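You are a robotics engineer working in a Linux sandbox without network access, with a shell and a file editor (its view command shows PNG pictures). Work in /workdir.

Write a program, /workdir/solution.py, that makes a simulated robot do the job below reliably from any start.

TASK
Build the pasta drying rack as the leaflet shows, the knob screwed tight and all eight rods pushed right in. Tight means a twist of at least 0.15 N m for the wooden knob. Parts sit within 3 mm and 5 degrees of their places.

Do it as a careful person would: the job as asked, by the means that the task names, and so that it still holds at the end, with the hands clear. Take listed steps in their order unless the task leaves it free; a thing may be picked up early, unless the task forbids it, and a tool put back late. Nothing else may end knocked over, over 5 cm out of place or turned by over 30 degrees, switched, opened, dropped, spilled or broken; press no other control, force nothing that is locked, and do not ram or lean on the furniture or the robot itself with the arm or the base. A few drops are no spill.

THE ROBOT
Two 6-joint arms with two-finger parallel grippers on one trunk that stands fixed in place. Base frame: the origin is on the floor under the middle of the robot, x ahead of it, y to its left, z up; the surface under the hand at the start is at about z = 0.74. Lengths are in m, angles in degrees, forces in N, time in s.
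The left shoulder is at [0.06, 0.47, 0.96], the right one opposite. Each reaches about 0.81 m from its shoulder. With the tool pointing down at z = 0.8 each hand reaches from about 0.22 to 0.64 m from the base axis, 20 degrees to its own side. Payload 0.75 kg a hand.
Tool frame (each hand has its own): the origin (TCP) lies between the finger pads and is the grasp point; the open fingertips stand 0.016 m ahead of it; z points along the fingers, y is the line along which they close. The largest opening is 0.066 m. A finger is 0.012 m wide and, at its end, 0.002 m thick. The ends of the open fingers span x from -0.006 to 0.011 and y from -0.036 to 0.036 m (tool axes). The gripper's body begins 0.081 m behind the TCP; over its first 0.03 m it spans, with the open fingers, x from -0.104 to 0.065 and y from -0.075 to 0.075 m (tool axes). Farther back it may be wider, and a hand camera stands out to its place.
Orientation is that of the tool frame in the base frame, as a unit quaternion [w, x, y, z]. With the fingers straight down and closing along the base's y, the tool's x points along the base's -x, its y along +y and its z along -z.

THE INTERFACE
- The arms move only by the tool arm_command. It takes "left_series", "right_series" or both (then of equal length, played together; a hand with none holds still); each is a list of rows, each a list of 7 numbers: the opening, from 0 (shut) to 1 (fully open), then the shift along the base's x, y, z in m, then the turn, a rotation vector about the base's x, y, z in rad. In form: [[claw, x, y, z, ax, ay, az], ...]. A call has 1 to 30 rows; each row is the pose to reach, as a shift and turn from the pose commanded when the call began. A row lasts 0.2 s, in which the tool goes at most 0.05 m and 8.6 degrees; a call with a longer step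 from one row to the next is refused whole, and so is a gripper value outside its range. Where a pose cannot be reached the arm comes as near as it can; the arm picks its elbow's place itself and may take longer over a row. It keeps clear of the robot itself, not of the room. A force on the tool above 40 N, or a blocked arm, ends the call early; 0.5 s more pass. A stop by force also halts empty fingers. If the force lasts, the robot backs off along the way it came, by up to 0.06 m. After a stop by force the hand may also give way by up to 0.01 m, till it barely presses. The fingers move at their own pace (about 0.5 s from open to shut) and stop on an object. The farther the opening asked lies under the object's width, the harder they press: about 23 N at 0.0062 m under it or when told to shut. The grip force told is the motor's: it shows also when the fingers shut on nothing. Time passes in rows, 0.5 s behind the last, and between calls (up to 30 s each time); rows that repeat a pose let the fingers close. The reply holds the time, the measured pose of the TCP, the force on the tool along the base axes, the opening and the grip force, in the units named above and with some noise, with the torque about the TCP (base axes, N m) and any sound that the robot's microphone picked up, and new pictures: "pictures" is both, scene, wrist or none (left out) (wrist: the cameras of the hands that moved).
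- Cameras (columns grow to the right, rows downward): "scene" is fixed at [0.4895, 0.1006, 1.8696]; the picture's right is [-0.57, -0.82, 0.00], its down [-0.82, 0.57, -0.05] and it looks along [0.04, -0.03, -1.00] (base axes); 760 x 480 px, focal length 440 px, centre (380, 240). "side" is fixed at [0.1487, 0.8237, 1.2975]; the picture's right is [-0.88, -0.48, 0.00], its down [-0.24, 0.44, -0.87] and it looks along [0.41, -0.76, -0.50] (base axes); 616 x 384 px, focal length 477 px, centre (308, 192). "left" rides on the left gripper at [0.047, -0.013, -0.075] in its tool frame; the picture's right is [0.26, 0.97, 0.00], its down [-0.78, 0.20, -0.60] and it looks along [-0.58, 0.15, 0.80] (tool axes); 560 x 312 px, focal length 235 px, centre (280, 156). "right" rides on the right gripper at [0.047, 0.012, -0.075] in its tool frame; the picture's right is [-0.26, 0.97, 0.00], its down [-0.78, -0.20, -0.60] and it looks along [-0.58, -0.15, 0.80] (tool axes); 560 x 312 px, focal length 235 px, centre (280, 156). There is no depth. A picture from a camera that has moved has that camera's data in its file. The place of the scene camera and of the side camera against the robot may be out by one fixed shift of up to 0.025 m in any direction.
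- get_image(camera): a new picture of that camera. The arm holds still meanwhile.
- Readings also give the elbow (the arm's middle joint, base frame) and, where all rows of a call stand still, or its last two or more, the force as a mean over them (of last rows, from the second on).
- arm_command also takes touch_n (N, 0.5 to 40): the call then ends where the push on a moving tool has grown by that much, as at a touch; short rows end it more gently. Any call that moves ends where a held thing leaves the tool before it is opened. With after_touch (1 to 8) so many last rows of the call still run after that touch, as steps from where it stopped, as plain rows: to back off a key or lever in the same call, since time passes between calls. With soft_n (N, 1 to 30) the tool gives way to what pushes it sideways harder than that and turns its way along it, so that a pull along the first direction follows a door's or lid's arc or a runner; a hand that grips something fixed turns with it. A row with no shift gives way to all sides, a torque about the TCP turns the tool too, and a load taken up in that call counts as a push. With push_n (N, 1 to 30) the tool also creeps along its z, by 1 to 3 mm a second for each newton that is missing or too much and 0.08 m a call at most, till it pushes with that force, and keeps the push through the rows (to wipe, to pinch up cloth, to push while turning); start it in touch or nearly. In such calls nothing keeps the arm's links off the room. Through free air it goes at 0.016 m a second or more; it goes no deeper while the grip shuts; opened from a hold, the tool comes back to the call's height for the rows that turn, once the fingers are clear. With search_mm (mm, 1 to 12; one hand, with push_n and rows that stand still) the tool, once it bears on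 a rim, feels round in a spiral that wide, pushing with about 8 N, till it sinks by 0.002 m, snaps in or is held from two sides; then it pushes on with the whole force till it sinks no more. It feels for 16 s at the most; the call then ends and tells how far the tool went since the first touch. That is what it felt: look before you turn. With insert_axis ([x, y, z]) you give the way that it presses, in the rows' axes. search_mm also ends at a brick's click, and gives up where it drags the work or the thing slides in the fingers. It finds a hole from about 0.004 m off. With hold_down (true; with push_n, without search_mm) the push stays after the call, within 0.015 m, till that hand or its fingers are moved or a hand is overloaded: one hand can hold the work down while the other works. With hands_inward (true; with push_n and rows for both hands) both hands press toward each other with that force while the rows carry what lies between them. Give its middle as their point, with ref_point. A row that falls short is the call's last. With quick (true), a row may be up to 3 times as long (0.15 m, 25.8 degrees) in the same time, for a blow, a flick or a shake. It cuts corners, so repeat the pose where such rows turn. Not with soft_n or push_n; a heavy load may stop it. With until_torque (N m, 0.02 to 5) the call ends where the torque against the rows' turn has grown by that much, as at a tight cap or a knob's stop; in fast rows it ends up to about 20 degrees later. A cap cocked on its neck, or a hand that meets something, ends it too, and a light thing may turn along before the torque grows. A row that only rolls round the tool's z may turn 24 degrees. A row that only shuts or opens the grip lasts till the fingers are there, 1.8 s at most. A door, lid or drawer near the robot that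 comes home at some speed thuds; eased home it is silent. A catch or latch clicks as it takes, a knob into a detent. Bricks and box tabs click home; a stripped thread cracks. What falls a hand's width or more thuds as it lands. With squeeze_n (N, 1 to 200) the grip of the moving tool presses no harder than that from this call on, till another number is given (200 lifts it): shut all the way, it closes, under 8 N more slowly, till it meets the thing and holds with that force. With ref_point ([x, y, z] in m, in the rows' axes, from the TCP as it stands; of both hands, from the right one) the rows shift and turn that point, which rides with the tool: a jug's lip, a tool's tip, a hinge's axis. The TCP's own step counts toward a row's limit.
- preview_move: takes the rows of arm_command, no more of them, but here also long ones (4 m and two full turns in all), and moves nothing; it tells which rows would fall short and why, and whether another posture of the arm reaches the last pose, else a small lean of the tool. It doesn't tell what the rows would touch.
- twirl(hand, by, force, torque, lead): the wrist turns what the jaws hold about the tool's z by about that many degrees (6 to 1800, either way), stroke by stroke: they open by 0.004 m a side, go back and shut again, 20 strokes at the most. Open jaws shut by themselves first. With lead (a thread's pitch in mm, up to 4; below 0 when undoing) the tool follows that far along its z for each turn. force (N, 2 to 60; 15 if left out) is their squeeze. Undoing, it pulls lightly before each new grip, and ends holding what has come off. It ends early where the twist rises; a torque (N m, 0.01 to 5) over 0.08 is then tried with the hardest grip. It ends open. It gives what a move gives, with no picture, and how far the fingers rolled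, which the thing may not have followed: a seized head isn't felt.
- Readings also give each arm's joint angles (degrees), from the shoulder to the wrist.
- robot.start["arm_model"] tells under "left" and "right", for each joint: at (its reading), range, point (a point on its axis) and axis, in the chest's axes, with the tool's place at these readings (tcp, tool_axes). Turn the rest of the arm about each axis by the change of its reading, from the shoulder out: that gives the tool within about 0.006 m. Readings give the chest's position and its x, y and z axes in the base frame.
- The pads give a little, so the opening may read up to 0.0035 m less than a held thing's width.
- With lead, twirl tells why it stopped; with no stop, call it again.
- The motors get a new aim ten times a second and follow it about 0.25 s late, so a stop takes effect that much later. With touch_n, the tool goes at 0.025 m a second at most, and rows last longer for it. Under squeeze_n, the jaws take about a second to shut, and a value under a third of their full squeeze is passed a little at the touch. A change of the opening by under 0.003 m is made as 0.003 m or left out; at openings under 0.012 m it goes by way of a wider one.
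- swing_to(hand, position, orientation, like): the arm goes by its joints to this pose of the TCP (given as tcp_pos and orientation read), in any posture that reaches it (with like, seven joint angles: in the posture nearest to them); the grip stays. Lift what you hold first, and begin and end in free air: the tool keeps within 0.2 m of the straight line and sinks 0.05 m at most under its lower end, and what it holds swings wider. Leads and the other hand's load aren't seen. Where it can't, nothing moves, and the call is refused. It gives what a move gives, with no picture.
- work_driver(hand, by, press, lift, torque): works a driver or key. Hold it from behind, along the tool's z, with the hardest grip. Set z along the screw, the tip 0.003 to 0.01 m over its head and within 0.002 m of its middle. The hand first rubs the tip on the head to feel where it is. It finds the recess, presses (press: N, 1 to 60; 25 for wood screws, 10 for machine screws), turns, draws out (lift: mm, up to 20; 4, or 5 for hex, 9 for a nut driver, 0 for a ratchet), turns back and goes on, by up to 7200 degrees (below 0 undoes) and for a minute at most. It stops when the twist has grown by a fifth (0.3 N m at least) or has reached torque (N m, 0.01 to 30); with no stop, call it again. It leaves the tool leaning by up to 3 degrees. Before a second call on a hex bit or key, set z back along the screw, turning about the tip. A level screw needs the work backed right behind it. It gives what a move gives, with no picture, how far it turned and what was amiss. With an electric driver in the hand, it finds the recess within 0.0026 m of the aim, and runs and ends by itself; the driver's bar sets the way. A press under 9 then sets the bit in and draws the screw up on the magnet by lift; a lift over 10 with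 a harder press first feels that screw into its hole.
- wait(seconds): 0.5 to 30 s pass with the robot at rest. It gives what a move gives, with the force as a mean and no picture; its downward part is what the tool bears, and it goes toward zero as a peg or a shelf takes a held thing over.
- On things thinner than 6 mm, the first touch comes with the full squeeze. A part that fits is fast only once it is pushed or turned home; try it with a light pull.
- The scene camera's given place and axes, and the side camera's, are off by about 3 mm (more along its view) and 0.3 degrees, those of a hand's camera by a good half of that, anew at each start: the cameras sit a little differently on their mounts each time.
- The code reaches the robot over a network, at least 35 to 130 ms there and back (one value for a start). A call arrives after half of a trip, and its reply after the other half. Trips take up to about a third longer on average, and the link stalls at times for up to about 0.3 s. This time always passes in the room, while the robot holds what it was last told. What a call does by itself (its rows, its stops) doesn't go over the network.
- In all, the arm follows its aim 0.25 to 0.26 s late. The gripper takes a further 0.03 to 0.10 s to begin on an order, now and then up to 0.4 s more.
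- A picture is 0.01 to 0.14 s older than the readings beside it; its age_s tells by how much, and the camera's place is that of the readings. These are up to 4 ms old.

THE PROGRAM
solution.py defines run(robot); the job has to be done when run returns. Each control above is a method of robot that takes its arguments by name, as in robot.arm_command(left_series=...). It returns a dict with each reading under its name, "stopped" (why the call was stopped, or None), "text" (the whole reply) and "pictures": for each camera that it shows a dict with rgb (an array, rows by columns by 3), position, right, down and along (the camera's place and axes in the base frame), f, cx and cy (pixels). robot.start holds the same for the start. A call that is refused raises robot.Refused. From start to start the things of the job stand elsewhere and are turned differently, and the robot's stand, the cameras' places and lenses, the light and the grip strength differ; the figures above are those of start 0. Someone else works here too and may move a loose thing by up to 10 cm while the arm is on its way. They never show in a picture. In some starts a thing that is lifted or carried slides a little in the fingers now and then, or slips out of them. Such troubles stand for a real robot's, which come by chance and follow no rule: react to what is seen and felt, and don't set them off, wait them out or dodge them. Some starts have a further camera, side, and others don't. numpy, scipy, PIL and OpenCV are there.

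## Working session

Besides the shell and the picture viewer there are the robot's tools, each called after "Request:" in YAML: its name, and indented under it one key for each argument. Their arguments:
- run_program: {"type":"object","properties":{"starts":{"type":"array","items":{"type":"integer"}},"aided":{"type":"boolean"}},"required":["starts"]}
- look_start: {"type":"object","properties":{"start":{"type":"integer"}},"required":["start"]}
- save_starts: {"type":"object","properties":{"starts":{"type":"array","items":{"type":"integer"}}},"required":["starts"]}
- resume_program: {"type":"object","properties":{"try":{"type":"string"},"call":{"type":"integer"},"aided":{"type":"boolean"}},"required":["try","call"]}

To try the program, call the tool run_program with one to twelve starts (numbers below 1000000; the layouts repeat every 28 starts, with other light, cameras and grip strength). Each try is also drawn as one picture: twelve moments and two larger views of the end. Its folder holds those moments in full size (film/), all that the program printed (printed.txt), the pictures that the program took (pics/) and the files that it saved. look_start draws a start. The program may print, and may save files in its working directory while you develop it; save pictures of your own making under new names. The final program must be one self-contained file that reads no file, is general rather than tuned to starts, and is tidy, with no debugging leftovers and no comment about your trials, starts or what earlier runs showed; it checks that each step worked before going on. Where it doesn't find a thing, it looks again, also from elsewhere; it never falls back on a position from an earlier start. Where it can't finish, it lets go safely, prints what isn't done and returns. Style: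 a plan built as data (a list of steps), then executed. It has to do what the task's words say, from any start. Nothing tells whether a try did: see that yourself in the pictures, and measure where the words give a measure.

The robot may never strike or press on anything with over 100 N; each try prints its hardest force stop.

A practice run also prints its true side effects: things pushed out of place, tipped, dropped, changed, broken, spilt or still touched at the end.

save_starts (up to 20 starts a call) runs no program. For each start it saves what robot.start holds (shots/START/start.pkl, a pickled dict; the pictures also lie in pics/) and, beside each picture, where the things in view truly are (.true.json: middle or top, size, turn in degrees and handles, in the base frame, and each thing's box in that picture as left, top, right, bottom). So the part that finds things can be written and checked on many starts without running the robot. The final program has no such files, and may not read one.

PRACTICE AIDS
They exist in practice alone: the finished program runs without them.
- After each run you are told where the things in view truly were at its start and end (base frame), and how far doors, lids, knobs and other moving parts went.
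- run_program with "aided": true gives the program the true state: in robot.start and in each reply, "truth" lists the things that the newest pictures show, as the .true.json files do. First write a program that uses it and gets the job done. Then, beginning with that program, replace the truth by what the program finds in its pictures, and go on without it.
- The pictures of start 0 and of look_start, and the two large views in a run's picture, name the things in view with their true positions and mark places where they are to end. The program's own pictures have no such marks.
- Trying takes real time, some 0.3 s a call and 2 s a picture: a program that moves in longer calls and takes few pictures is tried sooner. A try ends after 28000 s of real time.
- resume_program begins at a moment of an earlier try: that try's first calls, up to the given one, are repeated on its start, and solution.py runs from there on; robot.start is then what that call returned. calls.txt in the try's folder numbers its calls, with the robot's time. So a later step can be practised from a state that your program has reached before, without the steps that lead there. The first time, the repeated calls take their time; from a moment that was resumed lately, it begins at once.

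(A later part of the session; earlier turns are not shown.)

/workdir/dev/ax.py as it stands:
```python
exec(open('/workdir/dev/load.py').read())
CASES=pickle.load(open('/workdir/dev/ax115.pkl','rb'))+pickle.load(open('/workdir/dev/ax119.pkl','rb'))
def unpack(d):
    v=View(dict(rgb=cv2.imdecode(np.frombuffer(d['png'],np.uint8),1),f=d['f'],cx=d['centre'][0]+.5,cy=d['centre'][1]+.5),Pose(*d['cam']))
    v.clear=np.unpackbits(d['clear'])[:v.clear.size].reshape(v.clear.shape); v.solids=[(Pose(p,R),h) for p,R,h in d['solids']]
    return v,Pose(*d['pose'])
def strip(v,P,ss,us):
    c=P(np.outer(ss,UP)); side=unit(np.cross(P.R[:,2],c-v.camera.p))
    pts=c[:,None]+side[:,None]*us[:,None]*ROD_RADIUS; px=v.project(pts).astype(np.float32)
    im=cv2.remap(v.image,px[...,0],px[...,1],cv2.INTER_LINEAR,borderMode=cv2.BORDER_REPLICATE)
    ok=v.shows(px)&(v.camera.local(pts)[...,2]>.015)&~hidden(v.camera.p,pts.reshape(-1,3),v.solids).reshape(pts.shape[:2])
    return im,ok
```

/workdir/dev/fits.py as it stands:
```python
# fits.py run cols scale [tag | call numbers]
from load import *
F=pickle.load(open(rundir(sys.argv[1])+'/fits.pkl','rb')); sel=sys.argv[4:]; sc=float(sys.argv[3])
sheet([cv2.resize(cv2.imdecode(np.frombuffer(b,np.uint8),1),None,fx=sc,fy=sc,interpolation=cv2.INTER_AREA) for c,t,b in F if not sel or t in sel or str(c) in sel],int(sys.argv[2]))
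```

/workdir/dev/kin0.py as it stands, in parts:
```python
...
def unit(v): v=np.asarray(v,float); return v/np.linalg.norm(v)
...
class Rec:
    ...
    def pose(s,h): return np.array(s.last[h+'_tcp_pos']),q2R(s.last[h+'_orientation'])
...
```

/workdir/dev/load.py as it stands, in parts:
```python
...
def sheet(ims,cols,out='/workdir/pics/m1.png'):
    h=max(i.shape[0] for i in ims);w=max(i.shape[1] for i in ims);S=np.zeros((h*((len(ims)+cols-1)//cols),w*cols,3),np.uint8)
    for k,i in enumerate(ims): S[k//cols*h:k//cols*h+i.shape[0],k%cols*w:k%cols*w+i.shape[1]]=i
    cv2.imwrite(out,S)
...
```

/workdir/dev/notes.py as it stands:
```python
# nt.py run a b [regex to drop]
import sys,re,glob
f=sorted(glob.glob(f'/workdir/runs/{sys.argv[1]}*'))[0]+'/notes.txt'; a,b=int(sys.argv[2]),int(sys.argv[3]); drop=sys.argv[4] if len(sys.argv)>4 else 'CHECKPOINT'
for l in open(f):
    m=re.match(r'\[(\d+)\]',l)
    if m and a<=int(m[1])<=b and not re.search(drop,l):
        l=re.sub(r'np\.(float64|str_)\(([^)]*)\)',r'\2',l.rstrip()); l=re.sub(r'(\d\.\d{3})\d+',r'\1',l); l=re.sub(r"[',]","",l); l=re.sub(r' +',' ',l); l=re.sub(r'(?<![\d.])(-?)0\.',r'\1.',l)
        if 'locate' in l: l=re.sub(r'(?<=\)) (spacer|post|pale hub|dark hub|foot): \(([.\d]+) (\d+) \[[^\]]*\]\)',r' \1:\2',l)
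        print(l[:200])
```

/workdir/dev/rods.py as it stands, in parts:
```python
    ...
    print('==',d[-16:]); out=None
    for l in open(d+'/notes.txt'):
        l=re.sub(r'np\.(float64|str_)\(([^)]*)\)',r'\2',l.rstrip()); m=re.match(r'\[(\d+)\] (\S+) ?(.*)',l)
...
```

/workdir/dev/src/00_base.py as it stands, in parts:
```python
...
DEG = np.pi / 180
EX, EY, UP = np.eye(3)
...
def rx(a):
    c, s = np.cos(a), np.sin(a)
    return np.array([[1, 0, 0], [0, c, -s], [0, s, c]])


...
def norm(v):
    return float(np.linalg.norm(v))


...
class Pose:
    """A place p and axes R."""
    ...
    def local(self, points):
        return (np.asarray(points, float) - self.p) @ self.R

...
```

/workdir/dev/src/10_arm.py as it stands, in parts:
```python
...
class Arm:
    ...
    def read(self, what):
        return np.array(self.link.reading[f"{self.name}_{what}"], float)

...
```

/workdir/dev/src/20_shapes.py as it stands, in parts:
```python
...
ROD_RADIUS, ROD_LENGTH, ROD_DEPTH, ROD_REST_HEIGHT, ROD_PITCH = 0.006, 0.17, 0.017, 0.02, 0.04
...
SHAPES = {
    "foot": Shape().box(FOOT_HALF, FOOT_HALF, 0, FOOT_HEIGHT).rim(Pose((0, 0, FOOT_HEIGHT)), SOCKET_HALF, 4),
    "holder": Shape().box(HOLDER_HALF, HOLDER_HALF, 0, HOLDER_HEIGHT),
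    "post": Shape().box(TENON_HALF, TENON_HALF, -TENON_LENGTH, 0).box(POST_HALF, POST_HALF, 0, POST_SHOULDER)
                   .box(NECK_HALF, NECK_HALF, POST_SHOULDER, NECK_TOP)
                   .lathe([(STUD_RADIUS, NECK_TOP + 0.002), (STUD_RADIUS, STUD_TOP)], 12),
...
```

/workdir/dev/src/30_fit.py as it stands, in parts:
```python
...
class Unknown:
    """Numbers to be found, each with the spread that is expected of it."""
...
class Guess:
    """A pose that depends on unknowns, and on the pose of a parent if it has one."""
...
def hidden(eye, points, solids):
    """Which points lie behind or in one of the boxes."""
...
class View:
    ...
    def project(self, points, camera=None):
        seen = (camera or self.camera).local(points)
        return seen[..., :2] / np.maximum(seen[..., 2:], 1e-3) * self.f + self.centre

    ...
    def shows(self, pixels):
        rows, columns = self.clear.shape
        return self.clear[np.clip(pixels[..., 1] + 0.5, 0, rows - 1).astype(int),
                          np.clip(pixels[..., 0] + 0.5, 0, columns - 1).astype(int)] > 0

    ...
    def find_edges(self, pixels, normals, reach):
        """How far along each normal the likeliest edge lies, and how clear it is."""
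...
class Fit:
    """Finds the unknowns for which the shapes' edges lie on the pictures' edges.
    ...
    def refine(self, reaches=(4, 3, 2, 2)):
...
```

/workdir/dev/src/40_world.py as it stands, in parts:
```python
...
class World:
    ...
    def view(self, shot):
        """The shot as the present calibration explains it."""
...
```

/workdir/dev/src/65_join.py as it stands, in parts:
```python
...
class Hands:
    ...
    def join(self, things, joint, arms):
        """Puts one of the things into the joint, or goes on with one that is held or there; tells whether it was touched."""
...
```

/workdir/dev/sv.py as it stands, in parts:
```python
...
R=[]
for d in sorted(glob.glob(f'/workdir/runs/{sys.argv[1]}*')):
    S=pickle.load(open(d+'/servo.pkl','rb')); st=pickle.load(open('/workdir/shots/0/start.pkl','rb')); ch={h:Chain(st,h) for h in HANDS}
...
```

View /workdir/pics/m1.png

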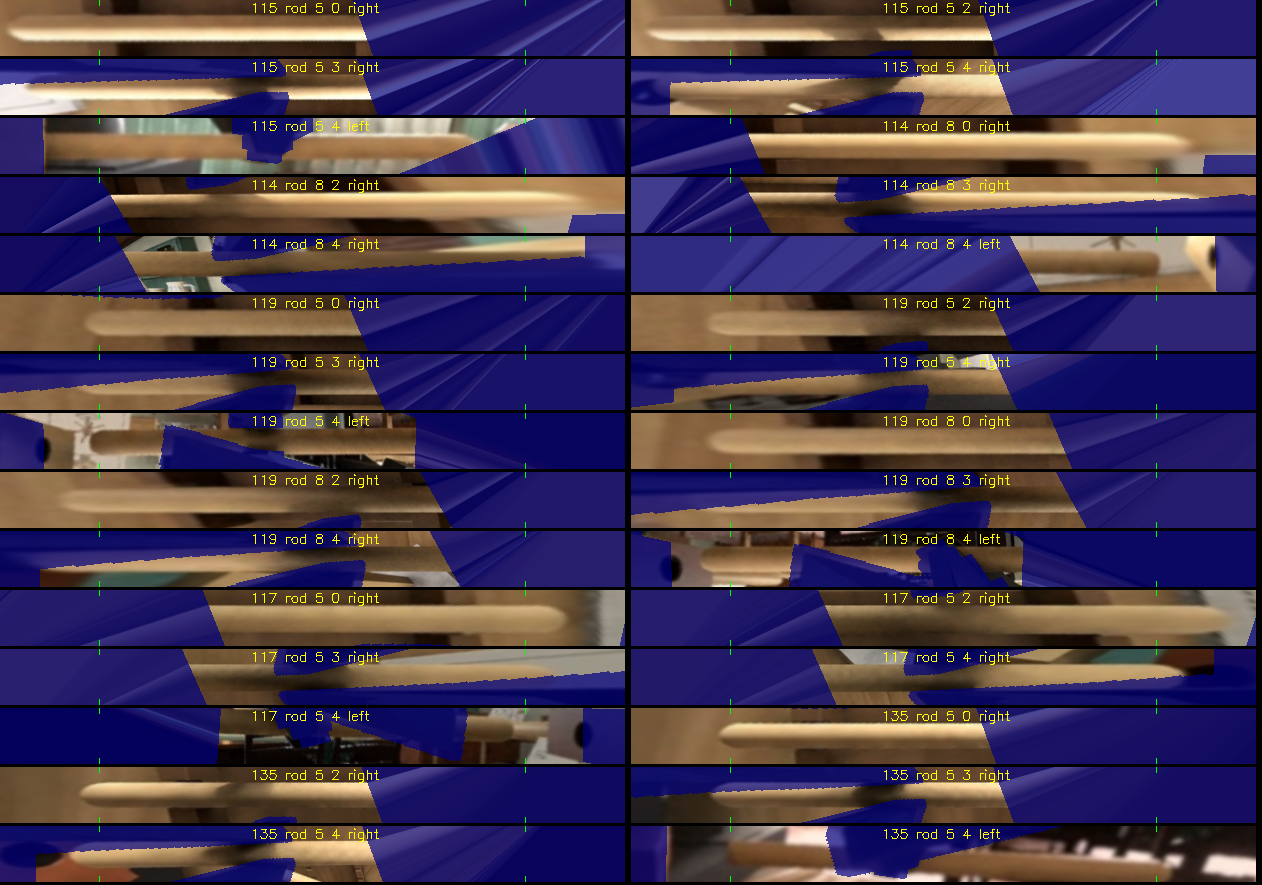

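```bash
cd /workdir; cat > /tmp/a.py <<'EOF'
exec(open('/workdir/dev/ax.py').read())
STEPS=np.arange(-125,126)/1000
def rod_evidence(view,pose):
    """For each mm along a rod's axis, how much the view speaks for the rod's being there."""
    axis=pose(np.outer(STEPS,UP))
    side=unit(np.cross(pose.R[:,2],view.camera.p-axis)); front=np.cross(side,pose.R[:,2])
    angles=np.array([-90,90,-40,-20,0,20,40])[:,None]*DEG
    points=axis[:,None]+ROD_RADIUS*(np.cos(angles)*front[:,None]+np.sin(angles)*side[:,None])
    pixels=view.project(points).astype(np.float32)
    shown=view.shows(pixels)&(view.camera.local(points)[...,2]>.015)&~hidden(view.camera.p,points.reshape(-1,3),view.solids).reshape(pixels.shape[:2])
    along=np.gradient(pixels[:,4],axis=0)
    normals=np.repeat(unit(along)[:,::-1]*(1,-1),2,0)
    distance,clarity=view.find_edges(pixels[:,:2].reshape(-1,2),normals,2)
    edges=(clarity*np.exp(-.5*(distance/1.)**2)).reshape(-1,2)
    colours=np.log(cv2.remap(view.image,pixels[:,2:,0],pixels[:,2:,1],cv2.INTER_LINEAR)+8)@np.array([[1/3,1,0],[1/3,-1,1],[1/3,0,-1]])
    likeness=np.zeros(colours.shape[:2])
    for end,line in itertools.product((1,-1),range(5)):
        sure=np.nonzero(shown[:,2+line]&(np.abs(STEPS)<.06))[0][::end][-20:]
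        half=STEPS*end>=0
        likeness[half,line]=np.exp(-.5*(((colours[half,line]-np.median(colours[sure,line],0))/SIG)**2).sum(1)) if len(sure)>5 else T2
    ev=((edges-T1)*shown[:,:2]).mean(1)+((likeness-T2)*shown[:,2:]).mean(1)
    return ev*np.minimum(np.linalg.norm(along,axis=1),1.5)
def scan(vs):
    ev=sum(rod_evidence(v,P) for v,P in vs); sc=np.convolve(ev,np.ones(169),'valid'); off=np.arange(len(sc))-len(sc)//2
    b=(sc-np.abs(off)*PEN).argmax(); return off[b],sc[b]-sc[np.abs(off)<=1].max(),sc[b]-sc[np.abs(off-off[b])>5].max()
U=[(r,n,k,i,[unpack(d) for d in vs]) for r,n,k,i,vs in CASES]
for SIG,T1,T2,PEN in [((.25,.05,.06),.4,.4,.1),((.3,.06,.08),.45,.45,.1),((.2,.04,.05),.35,.3,.1)]:
    R=[(r,n,k,*scan(vs)) for r,n,k,i,vs in U]
    print(SIG,T1,T2)
    for k in range(6):
        o=np.array([x[3] for x in R if x[2]==k]); m=np.array([x[5] for x in R if x[2]==k])
        print(k,len(o),'med|o|',np.median(np.abs(o)),'margin q',np.percentile(m,[10,50]).round(1),[f'{x[0]}r{x[1][-1]}:{x[3]}({x[4]:.0f}/{x[5]:.0f})' for x in R if x[2]==k and abs(x[3])>(8 if k<4 else 3) and x[4]>(3 if k<4 else 1)].__repr__().replace("'",""))
EOF
python3 /tmp/a.py
```

```text
(0.25, 0.05, 0.06) 0.4 0.4
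0 63 med|o| 0.0 margin q [0.1 1.1] [115r5:-34(25/1), 117r5:9(3/0)]
1 63 med|o| 2.0 margin q [0.1 0.9] [115r5:-32(21/1)]
2 63 med|o| 3.0 margin q [-0.3  0.6] [115r5:-29(14/1), 114r8:13(5/0)]
3 63 med|o| 0.0 margin q [-0.5  0. ] [115r5:-16(4/-0)]
4 63 med|o| 1.0 margin q [1.  3.5] [115r5:-22(24/2), 119r8:-8(8/2), 117r5:-20(5/0), 135r7:11(1/1), 135r6:6(1/0), 135r5:-9(2/1)]
5 63 med|o| 1.0 margin q [0.5 2.2] [115r5:-19(13/4), 119r8:10(2/1), 117r5:-7(3/2), 135r7:5(1/-0), 135r5:-41(10/1), 122r5:-5(2/0)]
(0.3, 0.06, 0.08) 0.45 0.45
0 63 med|o| 0.0 margin q [0.2 1.1] [115r5:-34(23/1)]
1 63 med|o| 1.0 margin q [0.1 0.9] [115r5:-32(21/2)]
2 63 med|o| 3.0 margin q [-0.1  0.7] [115r5:-28(14/1), 114r8:13(5/1)]
3 63 med|o| 0.0 margin q [-0.5  0.1] [115r5:-16(4/-0)]
4 63 med|o| 1.0 margin q [1. 4.] [115r5:-22(24/1), 119r8:-8(8/2), 117r5:-20(7/-0), 135r6:6(1/1), 135r5:-6(1/0)]
5 63 med|o| 1.0 margin q [0.5 2.6] [115r5:-20(15/4), 113r2:10(2/-0), 119r8:10(2/1), 117r5:-7(3/2), 135r7:5(1/-0), 135r5:-41(11/1), 122r5:-5(2/-0)]
(0.2, 0.04, 0.05) 0.35 0.3
0 63 med|o| 1.0 margin q [-0.1  0.8] [115r5:-34(27/1), 117r5:10(4/0)]
1 63 med|o| 2.0 margin q [-0.1  0.8] [115r5:-32(22/1)]
2 63 med|o| 3.0 margin q [-1.   0.5] [115r5:-29(15/1), 114r8:11(4/0), 122r5:-19(4/-0)]
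3 63 med|o| 2.0 margin q [-0.9 -0. ] [115r5:-18(4/-0)]
4 63 med|o| 1.0 margin q [0.7 2.8] [115r5:-22(26/2), 119r5:-5(1/0), 119r8:-9(9/1), 135r5:-10(3/0), 122r2:10(2/1)]
5 63 med|o| 1.0 margin q [0.1 1.9] [115r5:-19(9/3), 119r8:8(1/1), 117r5:-5(2/2), 135r5:-41(8/1), 122r5:-5(2/0)]
```

```bash
cd /workdir; cat > /tmp/b.py <<'EOF'
exec(open('/workdir/dev/ax.py').read())
sel=[('117','rod 5',4),('135','rod 5',5),('119','rod 8',4),('119','rod 8',5),('135','rod 7',4),('122','rod 5',5)]
ims=[]
for r,n,k,i,vs in CASES:
    if (r,n,k) in sel:
        v,P=unpack(vs[1]); im=cv2.resize(v.image[...,::-1].astype(np.uint8),None,fx=1.15,fy=1.15,interpolation=cv2.INTER_CUBIC)
        for s in(-.085,.085):
            for a in np.arange(0,6.28,.5): cv2.circle(im,tuple((v.project(P((.006*np.cos(a),.006*np.sin(a),s)))*1.15).astype(int)),0,(0,255,0),-1)
        cv2.putText(im,f'{r} {n} {k} {i}',(10,20),0,.6,(0,255,255),2); ims.append(im)
sheet(ims,2)
EOF
python3 /tmp/b.py; python3 dev/notes.py 031_start119 835 900 'CHECKP|review|settle|locate' | cut -c1-160
```

```text
[836] pushed [3.17 .95 .5 ] 2.0 ([.243 .06 .996] -74.0 87) ([.33 .088 .881] 153.0 3)
[841] gauge rod 8 .79 6.0 97.8
[841] gauge rod 8 .79 6.0 97.8
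[841] shortfall rod 8 [-.04 .03 3.49] False ([.231 .056 .986] -72.0 93) ([.325 .085 .99] 18.0 0)
[845] vantage left 2.6
[847] gauge rod 8 .8 1.13 98.0
[847] gauge rod 8 .78 .72 97.9
[847] shortfall rod 8 [.01 .18 3.33] False ([.231 .056 .986] -72.0 93) ([.325 .085 .99] 18.0 0)
[850] vantage right 2.2
[853] gauge rod 8 .77 .16 98.8
[853] shortfall rod 8 [.84 .05 2.35] True ([.231 .056 .986] -72.0 93) ([.325 .085 .99] 18.0 0)
[853] STEP check the rods 1634.7 247
[855] gauge rod 4 .87 3.57 98.4
[855] gauge rod 4 .87 3.57 98.3
[855] shortfall rod 4 [.41 .01 2.2 ] False ([.369 .173 .939] 153.0 93) ([.325 .085 .942] 153.0 0)
[859] vantage left 2.4
[861] gauge rod 4 .91 .17 97.9
[861] shortfall rod 4 [-.07 .11 2.33] True ([.369 .173 .939] 153.0 93) ([.325 .085 .942] 153.0 0)
[863] gauge rod 2 .97 6.0 97.9
[863] gauge rod 2 .97 6.0 97.9
[863] shortfall rod 2 [-. .13 2.2 ] False ([.293 .178 .986] 18.0 87) ([.325 .085 .99] 18.0 0)
[865] vantage left 1.7
[867] gauge rod 2 .89 .18 98.7
[867] shortfall rod 2 [.82 .07 2.5 ] True ([.293 .178 .986] 18.0 87) ([.325 .085 .99] 18.0 0)
[869] gauge rod 3 .87 6.0 97.9
[869] gauge rod 3 .87 6.0 97.9
[869] shortfall rod 3 [. .07 2.31] False ([.236 .13 .938] -117.0 93) ([.325 .085 .942] 153.0 0)
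[871] vantage left 2.5
[873] gauge rod 3 .9 .16 99.4
[873] shortfall rod 3 [1.47 .15 2.37] True ([.236 .13 .938] -117.0 93) ([.325 .085 .942] 153.0 0)
[875] gauge rod 1 .95 4.35 96.8
[875] gauge rod 1 .95 4.35 96.7
[875] shortfall rod 1 [-1.2 .11 2.23] False ([.419 .115 .986] -72.0 87) ([.325 .085 .99] 18.0 0)
[877] vantage left 2.5
[879] gauge rod 1 .85 .33 98.3
[879] shortfall rod 1 [.31 .21 2.18] True ([.419 .115 .986] -72.0 87) ([.325 .085 .99] 18.0 0)
[885] vantage right 2.6
[888] gauge rod 5 .75 .32 100.2
[888] shortfall rod 5 [2.25 .1 2.55] True ([.281 -.004 .938] -34.0 93) ([.325 .085 .942] 153.0 0)
[890] vantage left 5.6
[900] closed rod 5 10.7 33.0 [-.27 -.27 1.67] ([.279 -.003 .938] -35.0 93)
```

View /workdir/pics/m1.png

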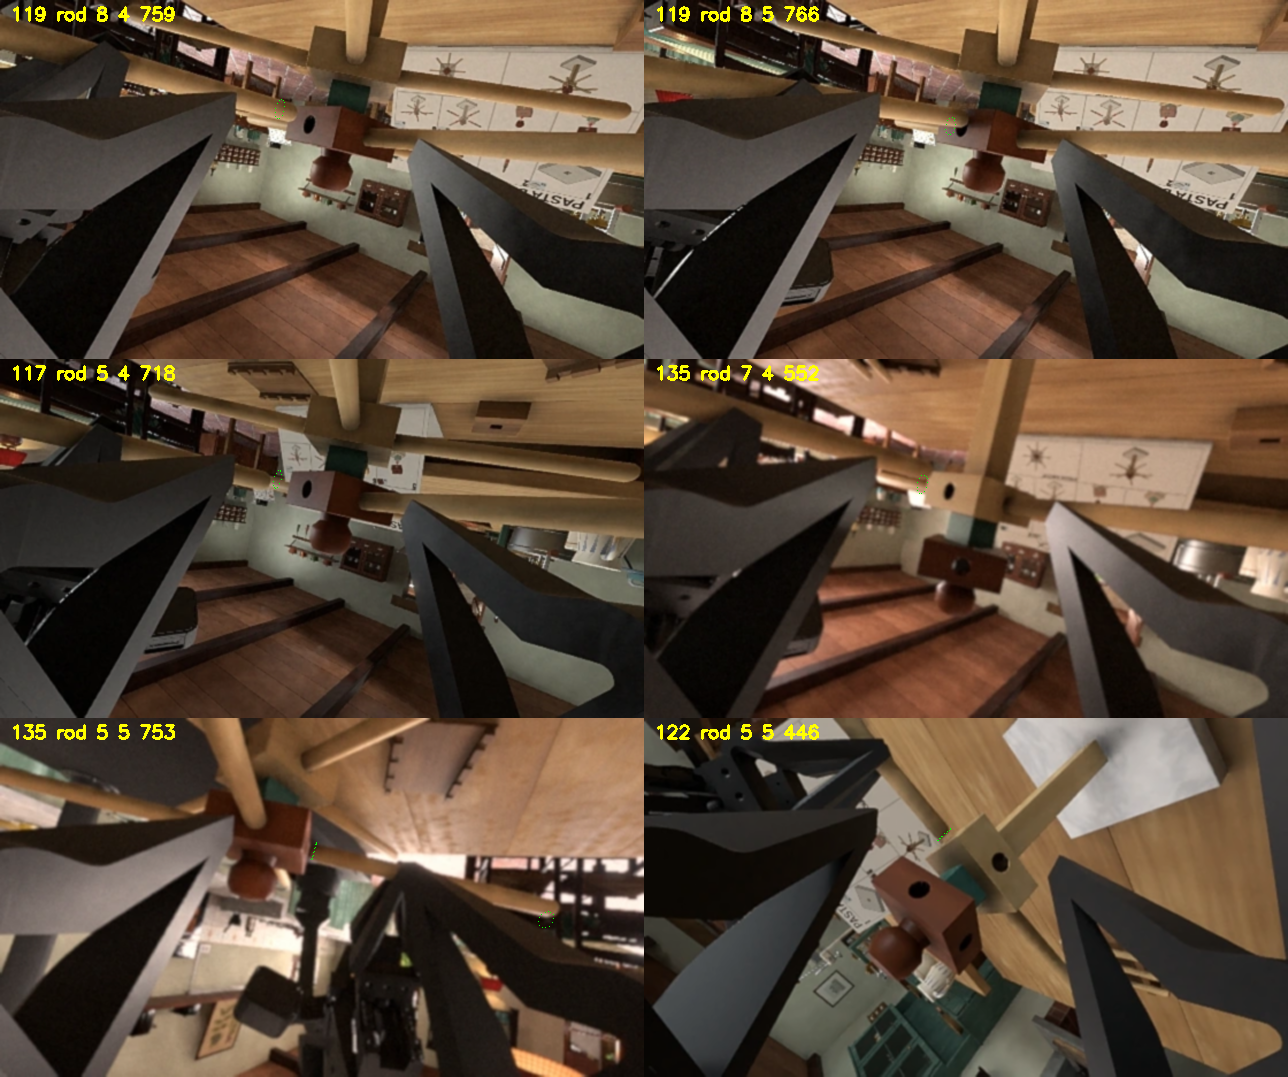

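```bash
cd /workdir; cat > dev/ins.py <<'EOF'
# ins.py run a b : compact insertion log with the true depth of the rod's tip
import re,sys,glob,numpy as np
f=sorted(glob.glob(f'/workdir/runs/{sys.argv[1]}*'))[0]+'/notes.txt'; a,b=int(sys.argv[2]),int(sys.argv[3]); out=[]
for l in open(f):
    m=re.match(r'\[(\d+)\] (\w+) (.*)',l)
    if not m or not a<=int(m[1])<=b: continue
    t=re.findall(r'\(\[(.*?)\], (\S+), (\S+?)\)',m[3]); d=''
    if len(t)==2 and m[2] in('enter','pushed','shortfall'):
        r,p=(np.array(eval(x[0])) for x in t); d=' T%.0f/%s'%(np.linalg.norm((r-p)[:2])*1e3-98,t[1][2])
    h=re.sub(r' +',' ',m[3].split('([')[0].replace('True ','').replace('0.','.')).strip()
    if m[2]=='misfit': out.append(f'm({h})')
    elif m[2] in('enter','pushed','shortfall'): out.append(f'{m[2][0].upper()}{m[1]}({h}{d})')
    elif m[2] in('fetch','TROUBLE','closed'): out.append(f'\n{m[1]} {m[2]} {h[:50 if m[2]!="closed" else 16]}:')
print(' '.join(out))
EOF
python3 dev/ins.py 031_start119 745 841; python3 dev/ins.py 031_start119 425 540;  python3 dev/ins.py 031_start114 590 690
```

```text
751 closed rod 8 1.7 32.4 [: m(23.9 7.7 .8) m(7.9 6.2 3.8) m(7.6 2.5 2.0) m(7.7 2.2 .9) E794(0 -7.2 23.1 2.5 -1.8 T-5/2) m(9.3 19.2 13.9) m(17.9 3.9 .7) m(4.3 1.2 .1) m(3.1 1.7 .3) E824(0 -4.1 1.0 -.2 .4 T4/3) P827([3.45 1.21 1.03] 1.7 T-6/3) P830([3.21 1.15 1.63] 1.2 T-6/3) P833([3.46 .66 .99] 3.0 T-6/3) P836([3.17 .95 .5 ] 2.0 T-7/3) S841(rod 8 [-.04 .03 3.49] False T0/0)
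m(22.1 6.8 1.4) m(3.9 1.6 .7) m(3.6 .7 .6) E441(0 2.9 .7 .4 5.3 T14/3) E444(1 3.0 .8 -.0 5.4 T14/3) E447(2 2.4 .5 -.3 4.5 T13/3) m(14.0 2.6 1.0) m(4.6 .9 .2) E456(0 2.0 1.4 1.5 5.0 T14/3) E459(1 1.4 1.2 1.2 4.0 T14/3) E462(2 1.3 .5 .3 3.3 T15/3) m(14.2 1.2 .2) m(4.5 1.6 .4) m(3.3 .7 .2) E477(0 -.0 .9 -.7 4.0 T14/3) E480(1 -.2 1.0 -.9 2.8 T14/3) E483(2 -.3 1.3 -1.3 2.4 T14/2) m(14.5 .9 .3) m(3.4 .6 .3) E492(0 -1.0 1.3 .9 2.3 T14/2) E495(1 -1.3 1.1 .8 2.3 T15/2) E498(2 -.8 .5 .4 3.5 T14/3) 
499 TROUBLE the rod 5 does not go in: m(17.1 4.7 2.7) m(5.2 .6 .5) E523(0 -4.9 1.2 -1.0 -1.7 T12/1) P526([.04 .52 1.24] .3 T-1/2) S531(rod 5 [-. .08 2.87] False T1/0) S537(rod 5 [.74 .06 2.59] T1/0) 
537 fetch rod 3 .0 left [ -7.58 . -22.27] 20:
m(1.7 .8 1.3) m(3.1 .7 .7) E606(0 -.6 .6 -.4 2.4 T15/2) E609(1 -2.9 2.3 -.6 1.7 T12/2) E612(2 -3.5 2.1 -.5 2.3 T12/3) m(14.4 2.2 1.1) m(3.7 2.8 .6) m(3.7 2.5 .4) m(4.4 1.7 .3) E647(0 -.4 1.8 1.8 1.8 T14/2) E650(1 -.5 2.9 2.7 2.4 T14/2) E653(2 -3.5 1.8 -.9 2.6 T11/2) m(17.1 1.4 1.8) m(3.3 .5 .2) E666(0 .0 1.4 -1.4 2.3 T14/2) E669(1 -.2 1.8 -1.8 2.6 T15/2) E672(2 -6.2 3.2 -.2 1.6 T9/2) m(17.8 1.7 1.4) m(3.0 .8 .1) E683(0 -1.6 2.7 .2 1.6 T14/2) E686(1 -1.5 3.3 .5 2.1 T13/2) 
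687 TROUBLE the rod 7 does not go in:
```

```bash
cd /workdir; python3 dev/fits.py 031_start119 2 0.6 444 495; cp pics/m1.png /tmp/p1.png; python3 dev/fits.py 031_start114 2 0.6 650 686; python3 -c "
import cv2,numpy as np
cv2.imwrite('pics/m1.png',np.vstack([cv2.imread('/tmp/p1.png'),cv2.imread('pics/m1.png')]))"
```

```text
(no output)
```

View /workdir/pics/m1.png

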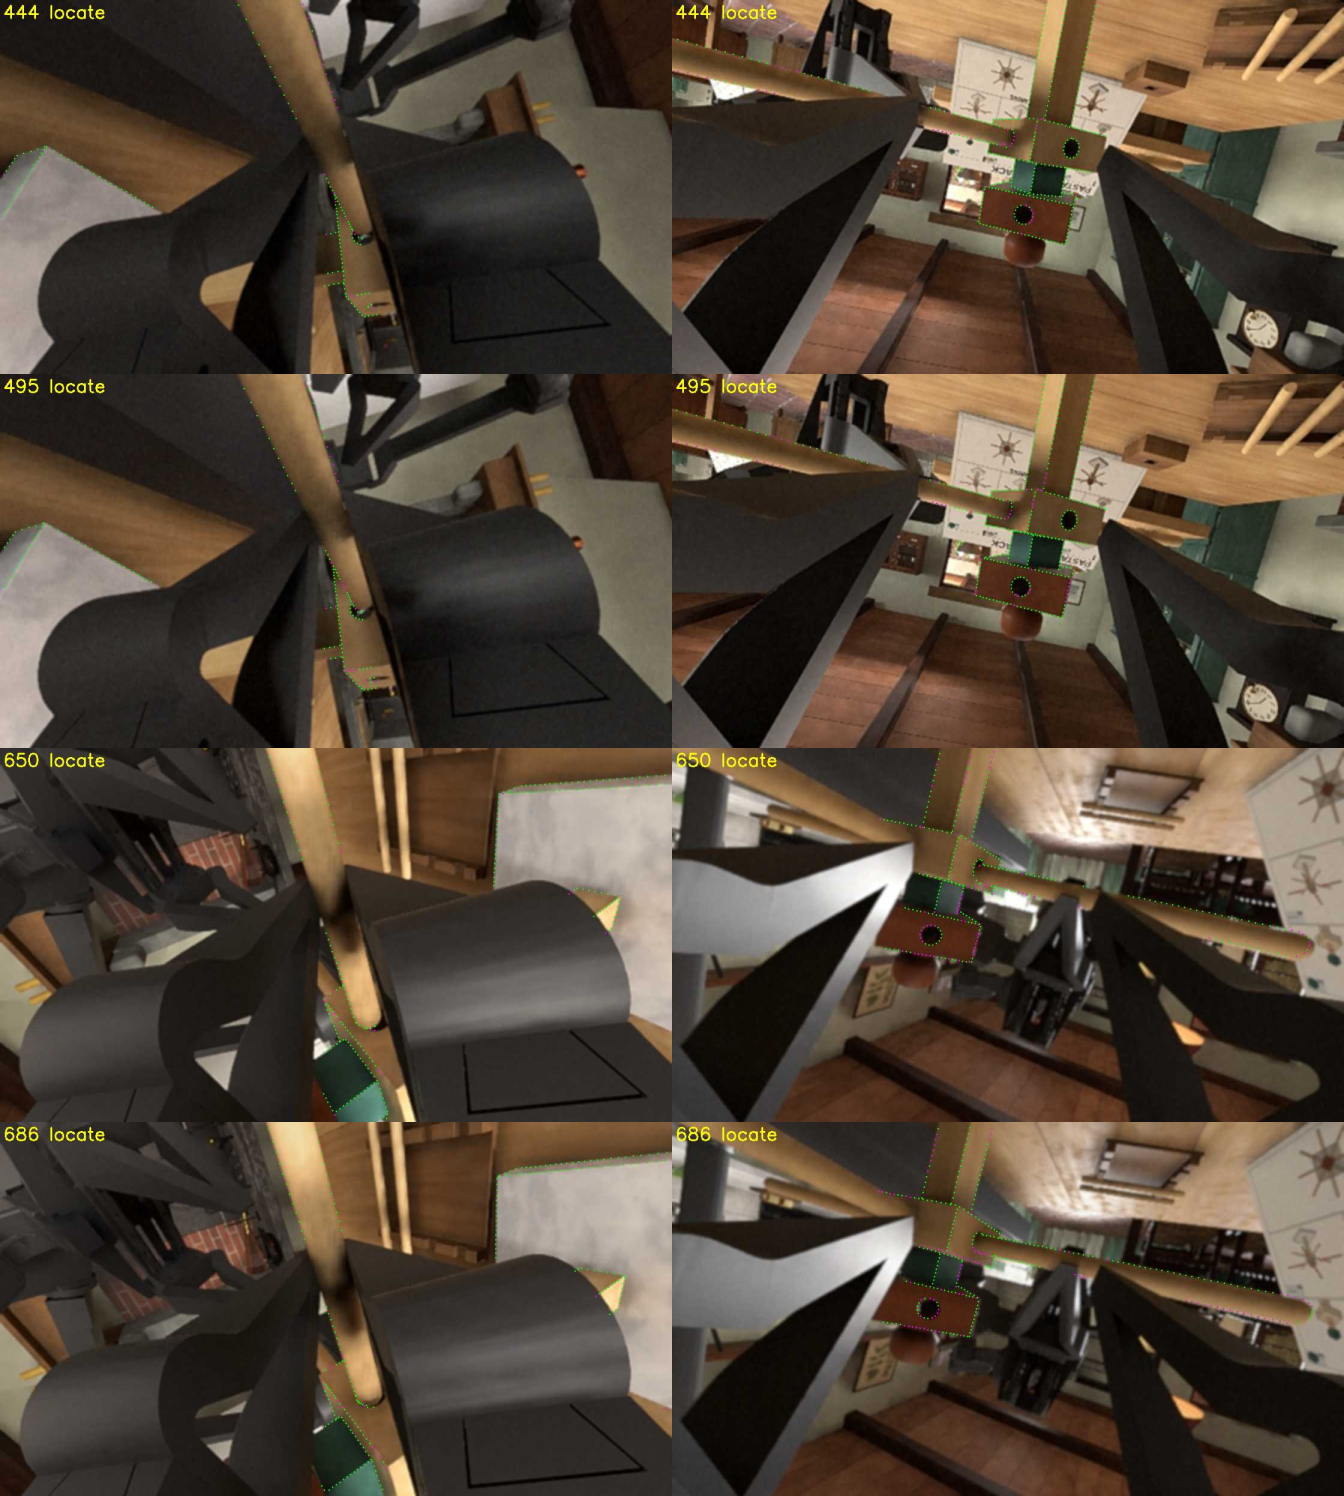

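```bash
cd /workdir; sed -n '1,/^def scan/p' /tmp/a.py | head -n -1 > dev/ax2.py; cat > /tmp/b.py <<'EOF'
exec(open('/workdir/dev/ax2.py').read())
SIG,T1,T2,PEN=(.25,.05,.06),.4,.4,.05
ims=[]
for r,n,k,i,vs in CASES:
    if k!=4: continue
    v,P=unpack(vs[1]); o,Po=unpack(vs[0])
    if Po.local(o.camera.p)[2]>0: P=P@Pose(R=rx(np.pi))     # tip at +z
    sc=np.convolve(rod_evidence(v,P),np.ones(169),'valid'); off=np.arange(len(sc))-len(sc)//2; b=(sc-np.abs(off)*PEN).argmax()
    E=[]
    for offset in np.arange(-.03,.031,.002):
        along=Unknown([.002]); fit=Fit([(v,Guess(v.camera),[('rod',SHAPES['rod'],Guess(P@Pose(offset*UP),terms=[(along,np.eye(6)[:,2:3])]))])]).refine((2,2)); E.append((fit.score,offset+along.value[0]))
    E=np.array(E); e=E[(E[:,0]-np.abs(E[:,1])*50).argmax(),1]
    a,c=(unit((P.local(x.camera.p))*(1,1,0)) for x in(v,o))
    im,ok=strip(v,P,np.arange(.045,.115,.0004),np.linspace(-2.2,2.2,66))
    im=(255*(im/255)**.75).transpose(1,0,2)[...,::-1].copy(); im[~ok.T]=im[~ok.T]*.3+(90,0,0); im=im.astype(np.uint8)
    X=lambda d:int(np.clip((.04+d)/.0004,0,174))
    im[:12,X(0)]=(0,255,0); im[-14:,X(off[b]/1e3)]=(0,0,255); im[-7:,X(e)]=(255,255,0)
    cv2.putText(im,f'{r}r{n[-1]} {np.degrees(np.arccos(a@c)):.0f}',(2,11),0,.4,(0,255,255),1); ims.append(np.pad(im,((0,3),(0,4),(0,0))))
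sheet(ims,7)
EOF
python3 /tmp/b.py
```

```text
(no output)
```

View /workdir/pics/m1.png

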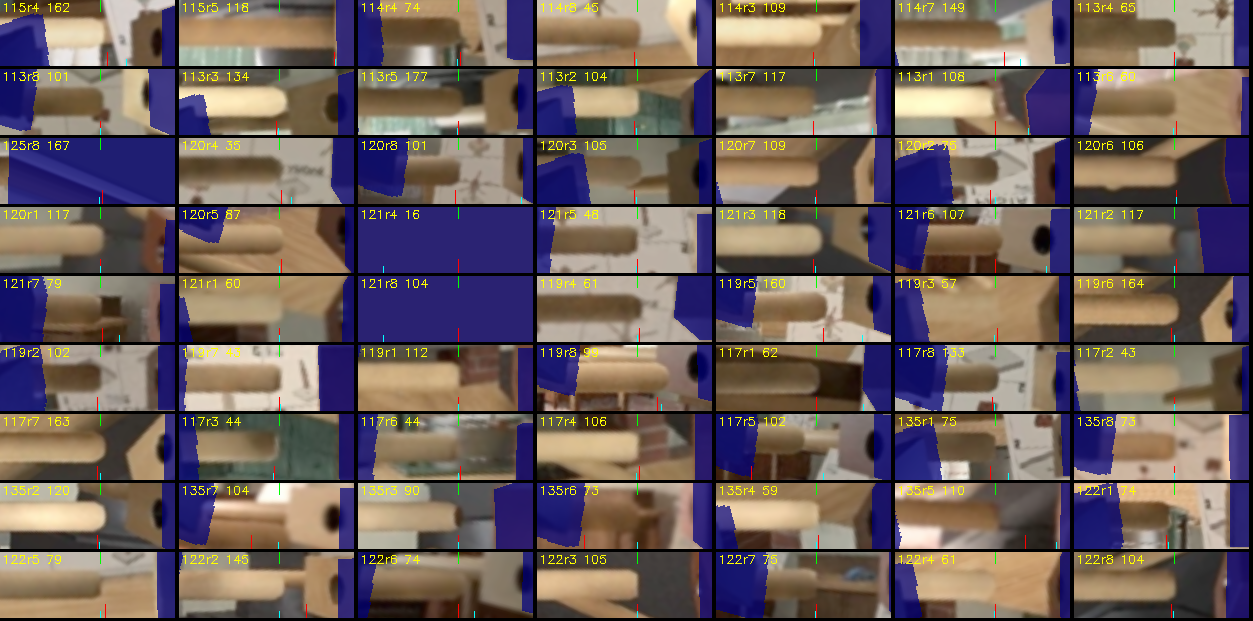

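```bash
cd /workdir; wc -l dev/src/*
```

```text
   116 dev/src/00_base.py
   246 dev/src/10_arm.py
   154 dev/src/20_shapes.py
   242 dev/src/30_fit.py
   173 dev/src/35_space.py
   223 dev/src/40_world.py
   135 dev/src/45_search.py
   114 dev/src/50_calibrate.py
   113 dev/src/55_lookout.py
   242 dev/src/60_hands.py
   326 dev/src/65_join.py
   261 dev/src/70_rack.py
     4 dev/src/90_run.py
  2349 total
```

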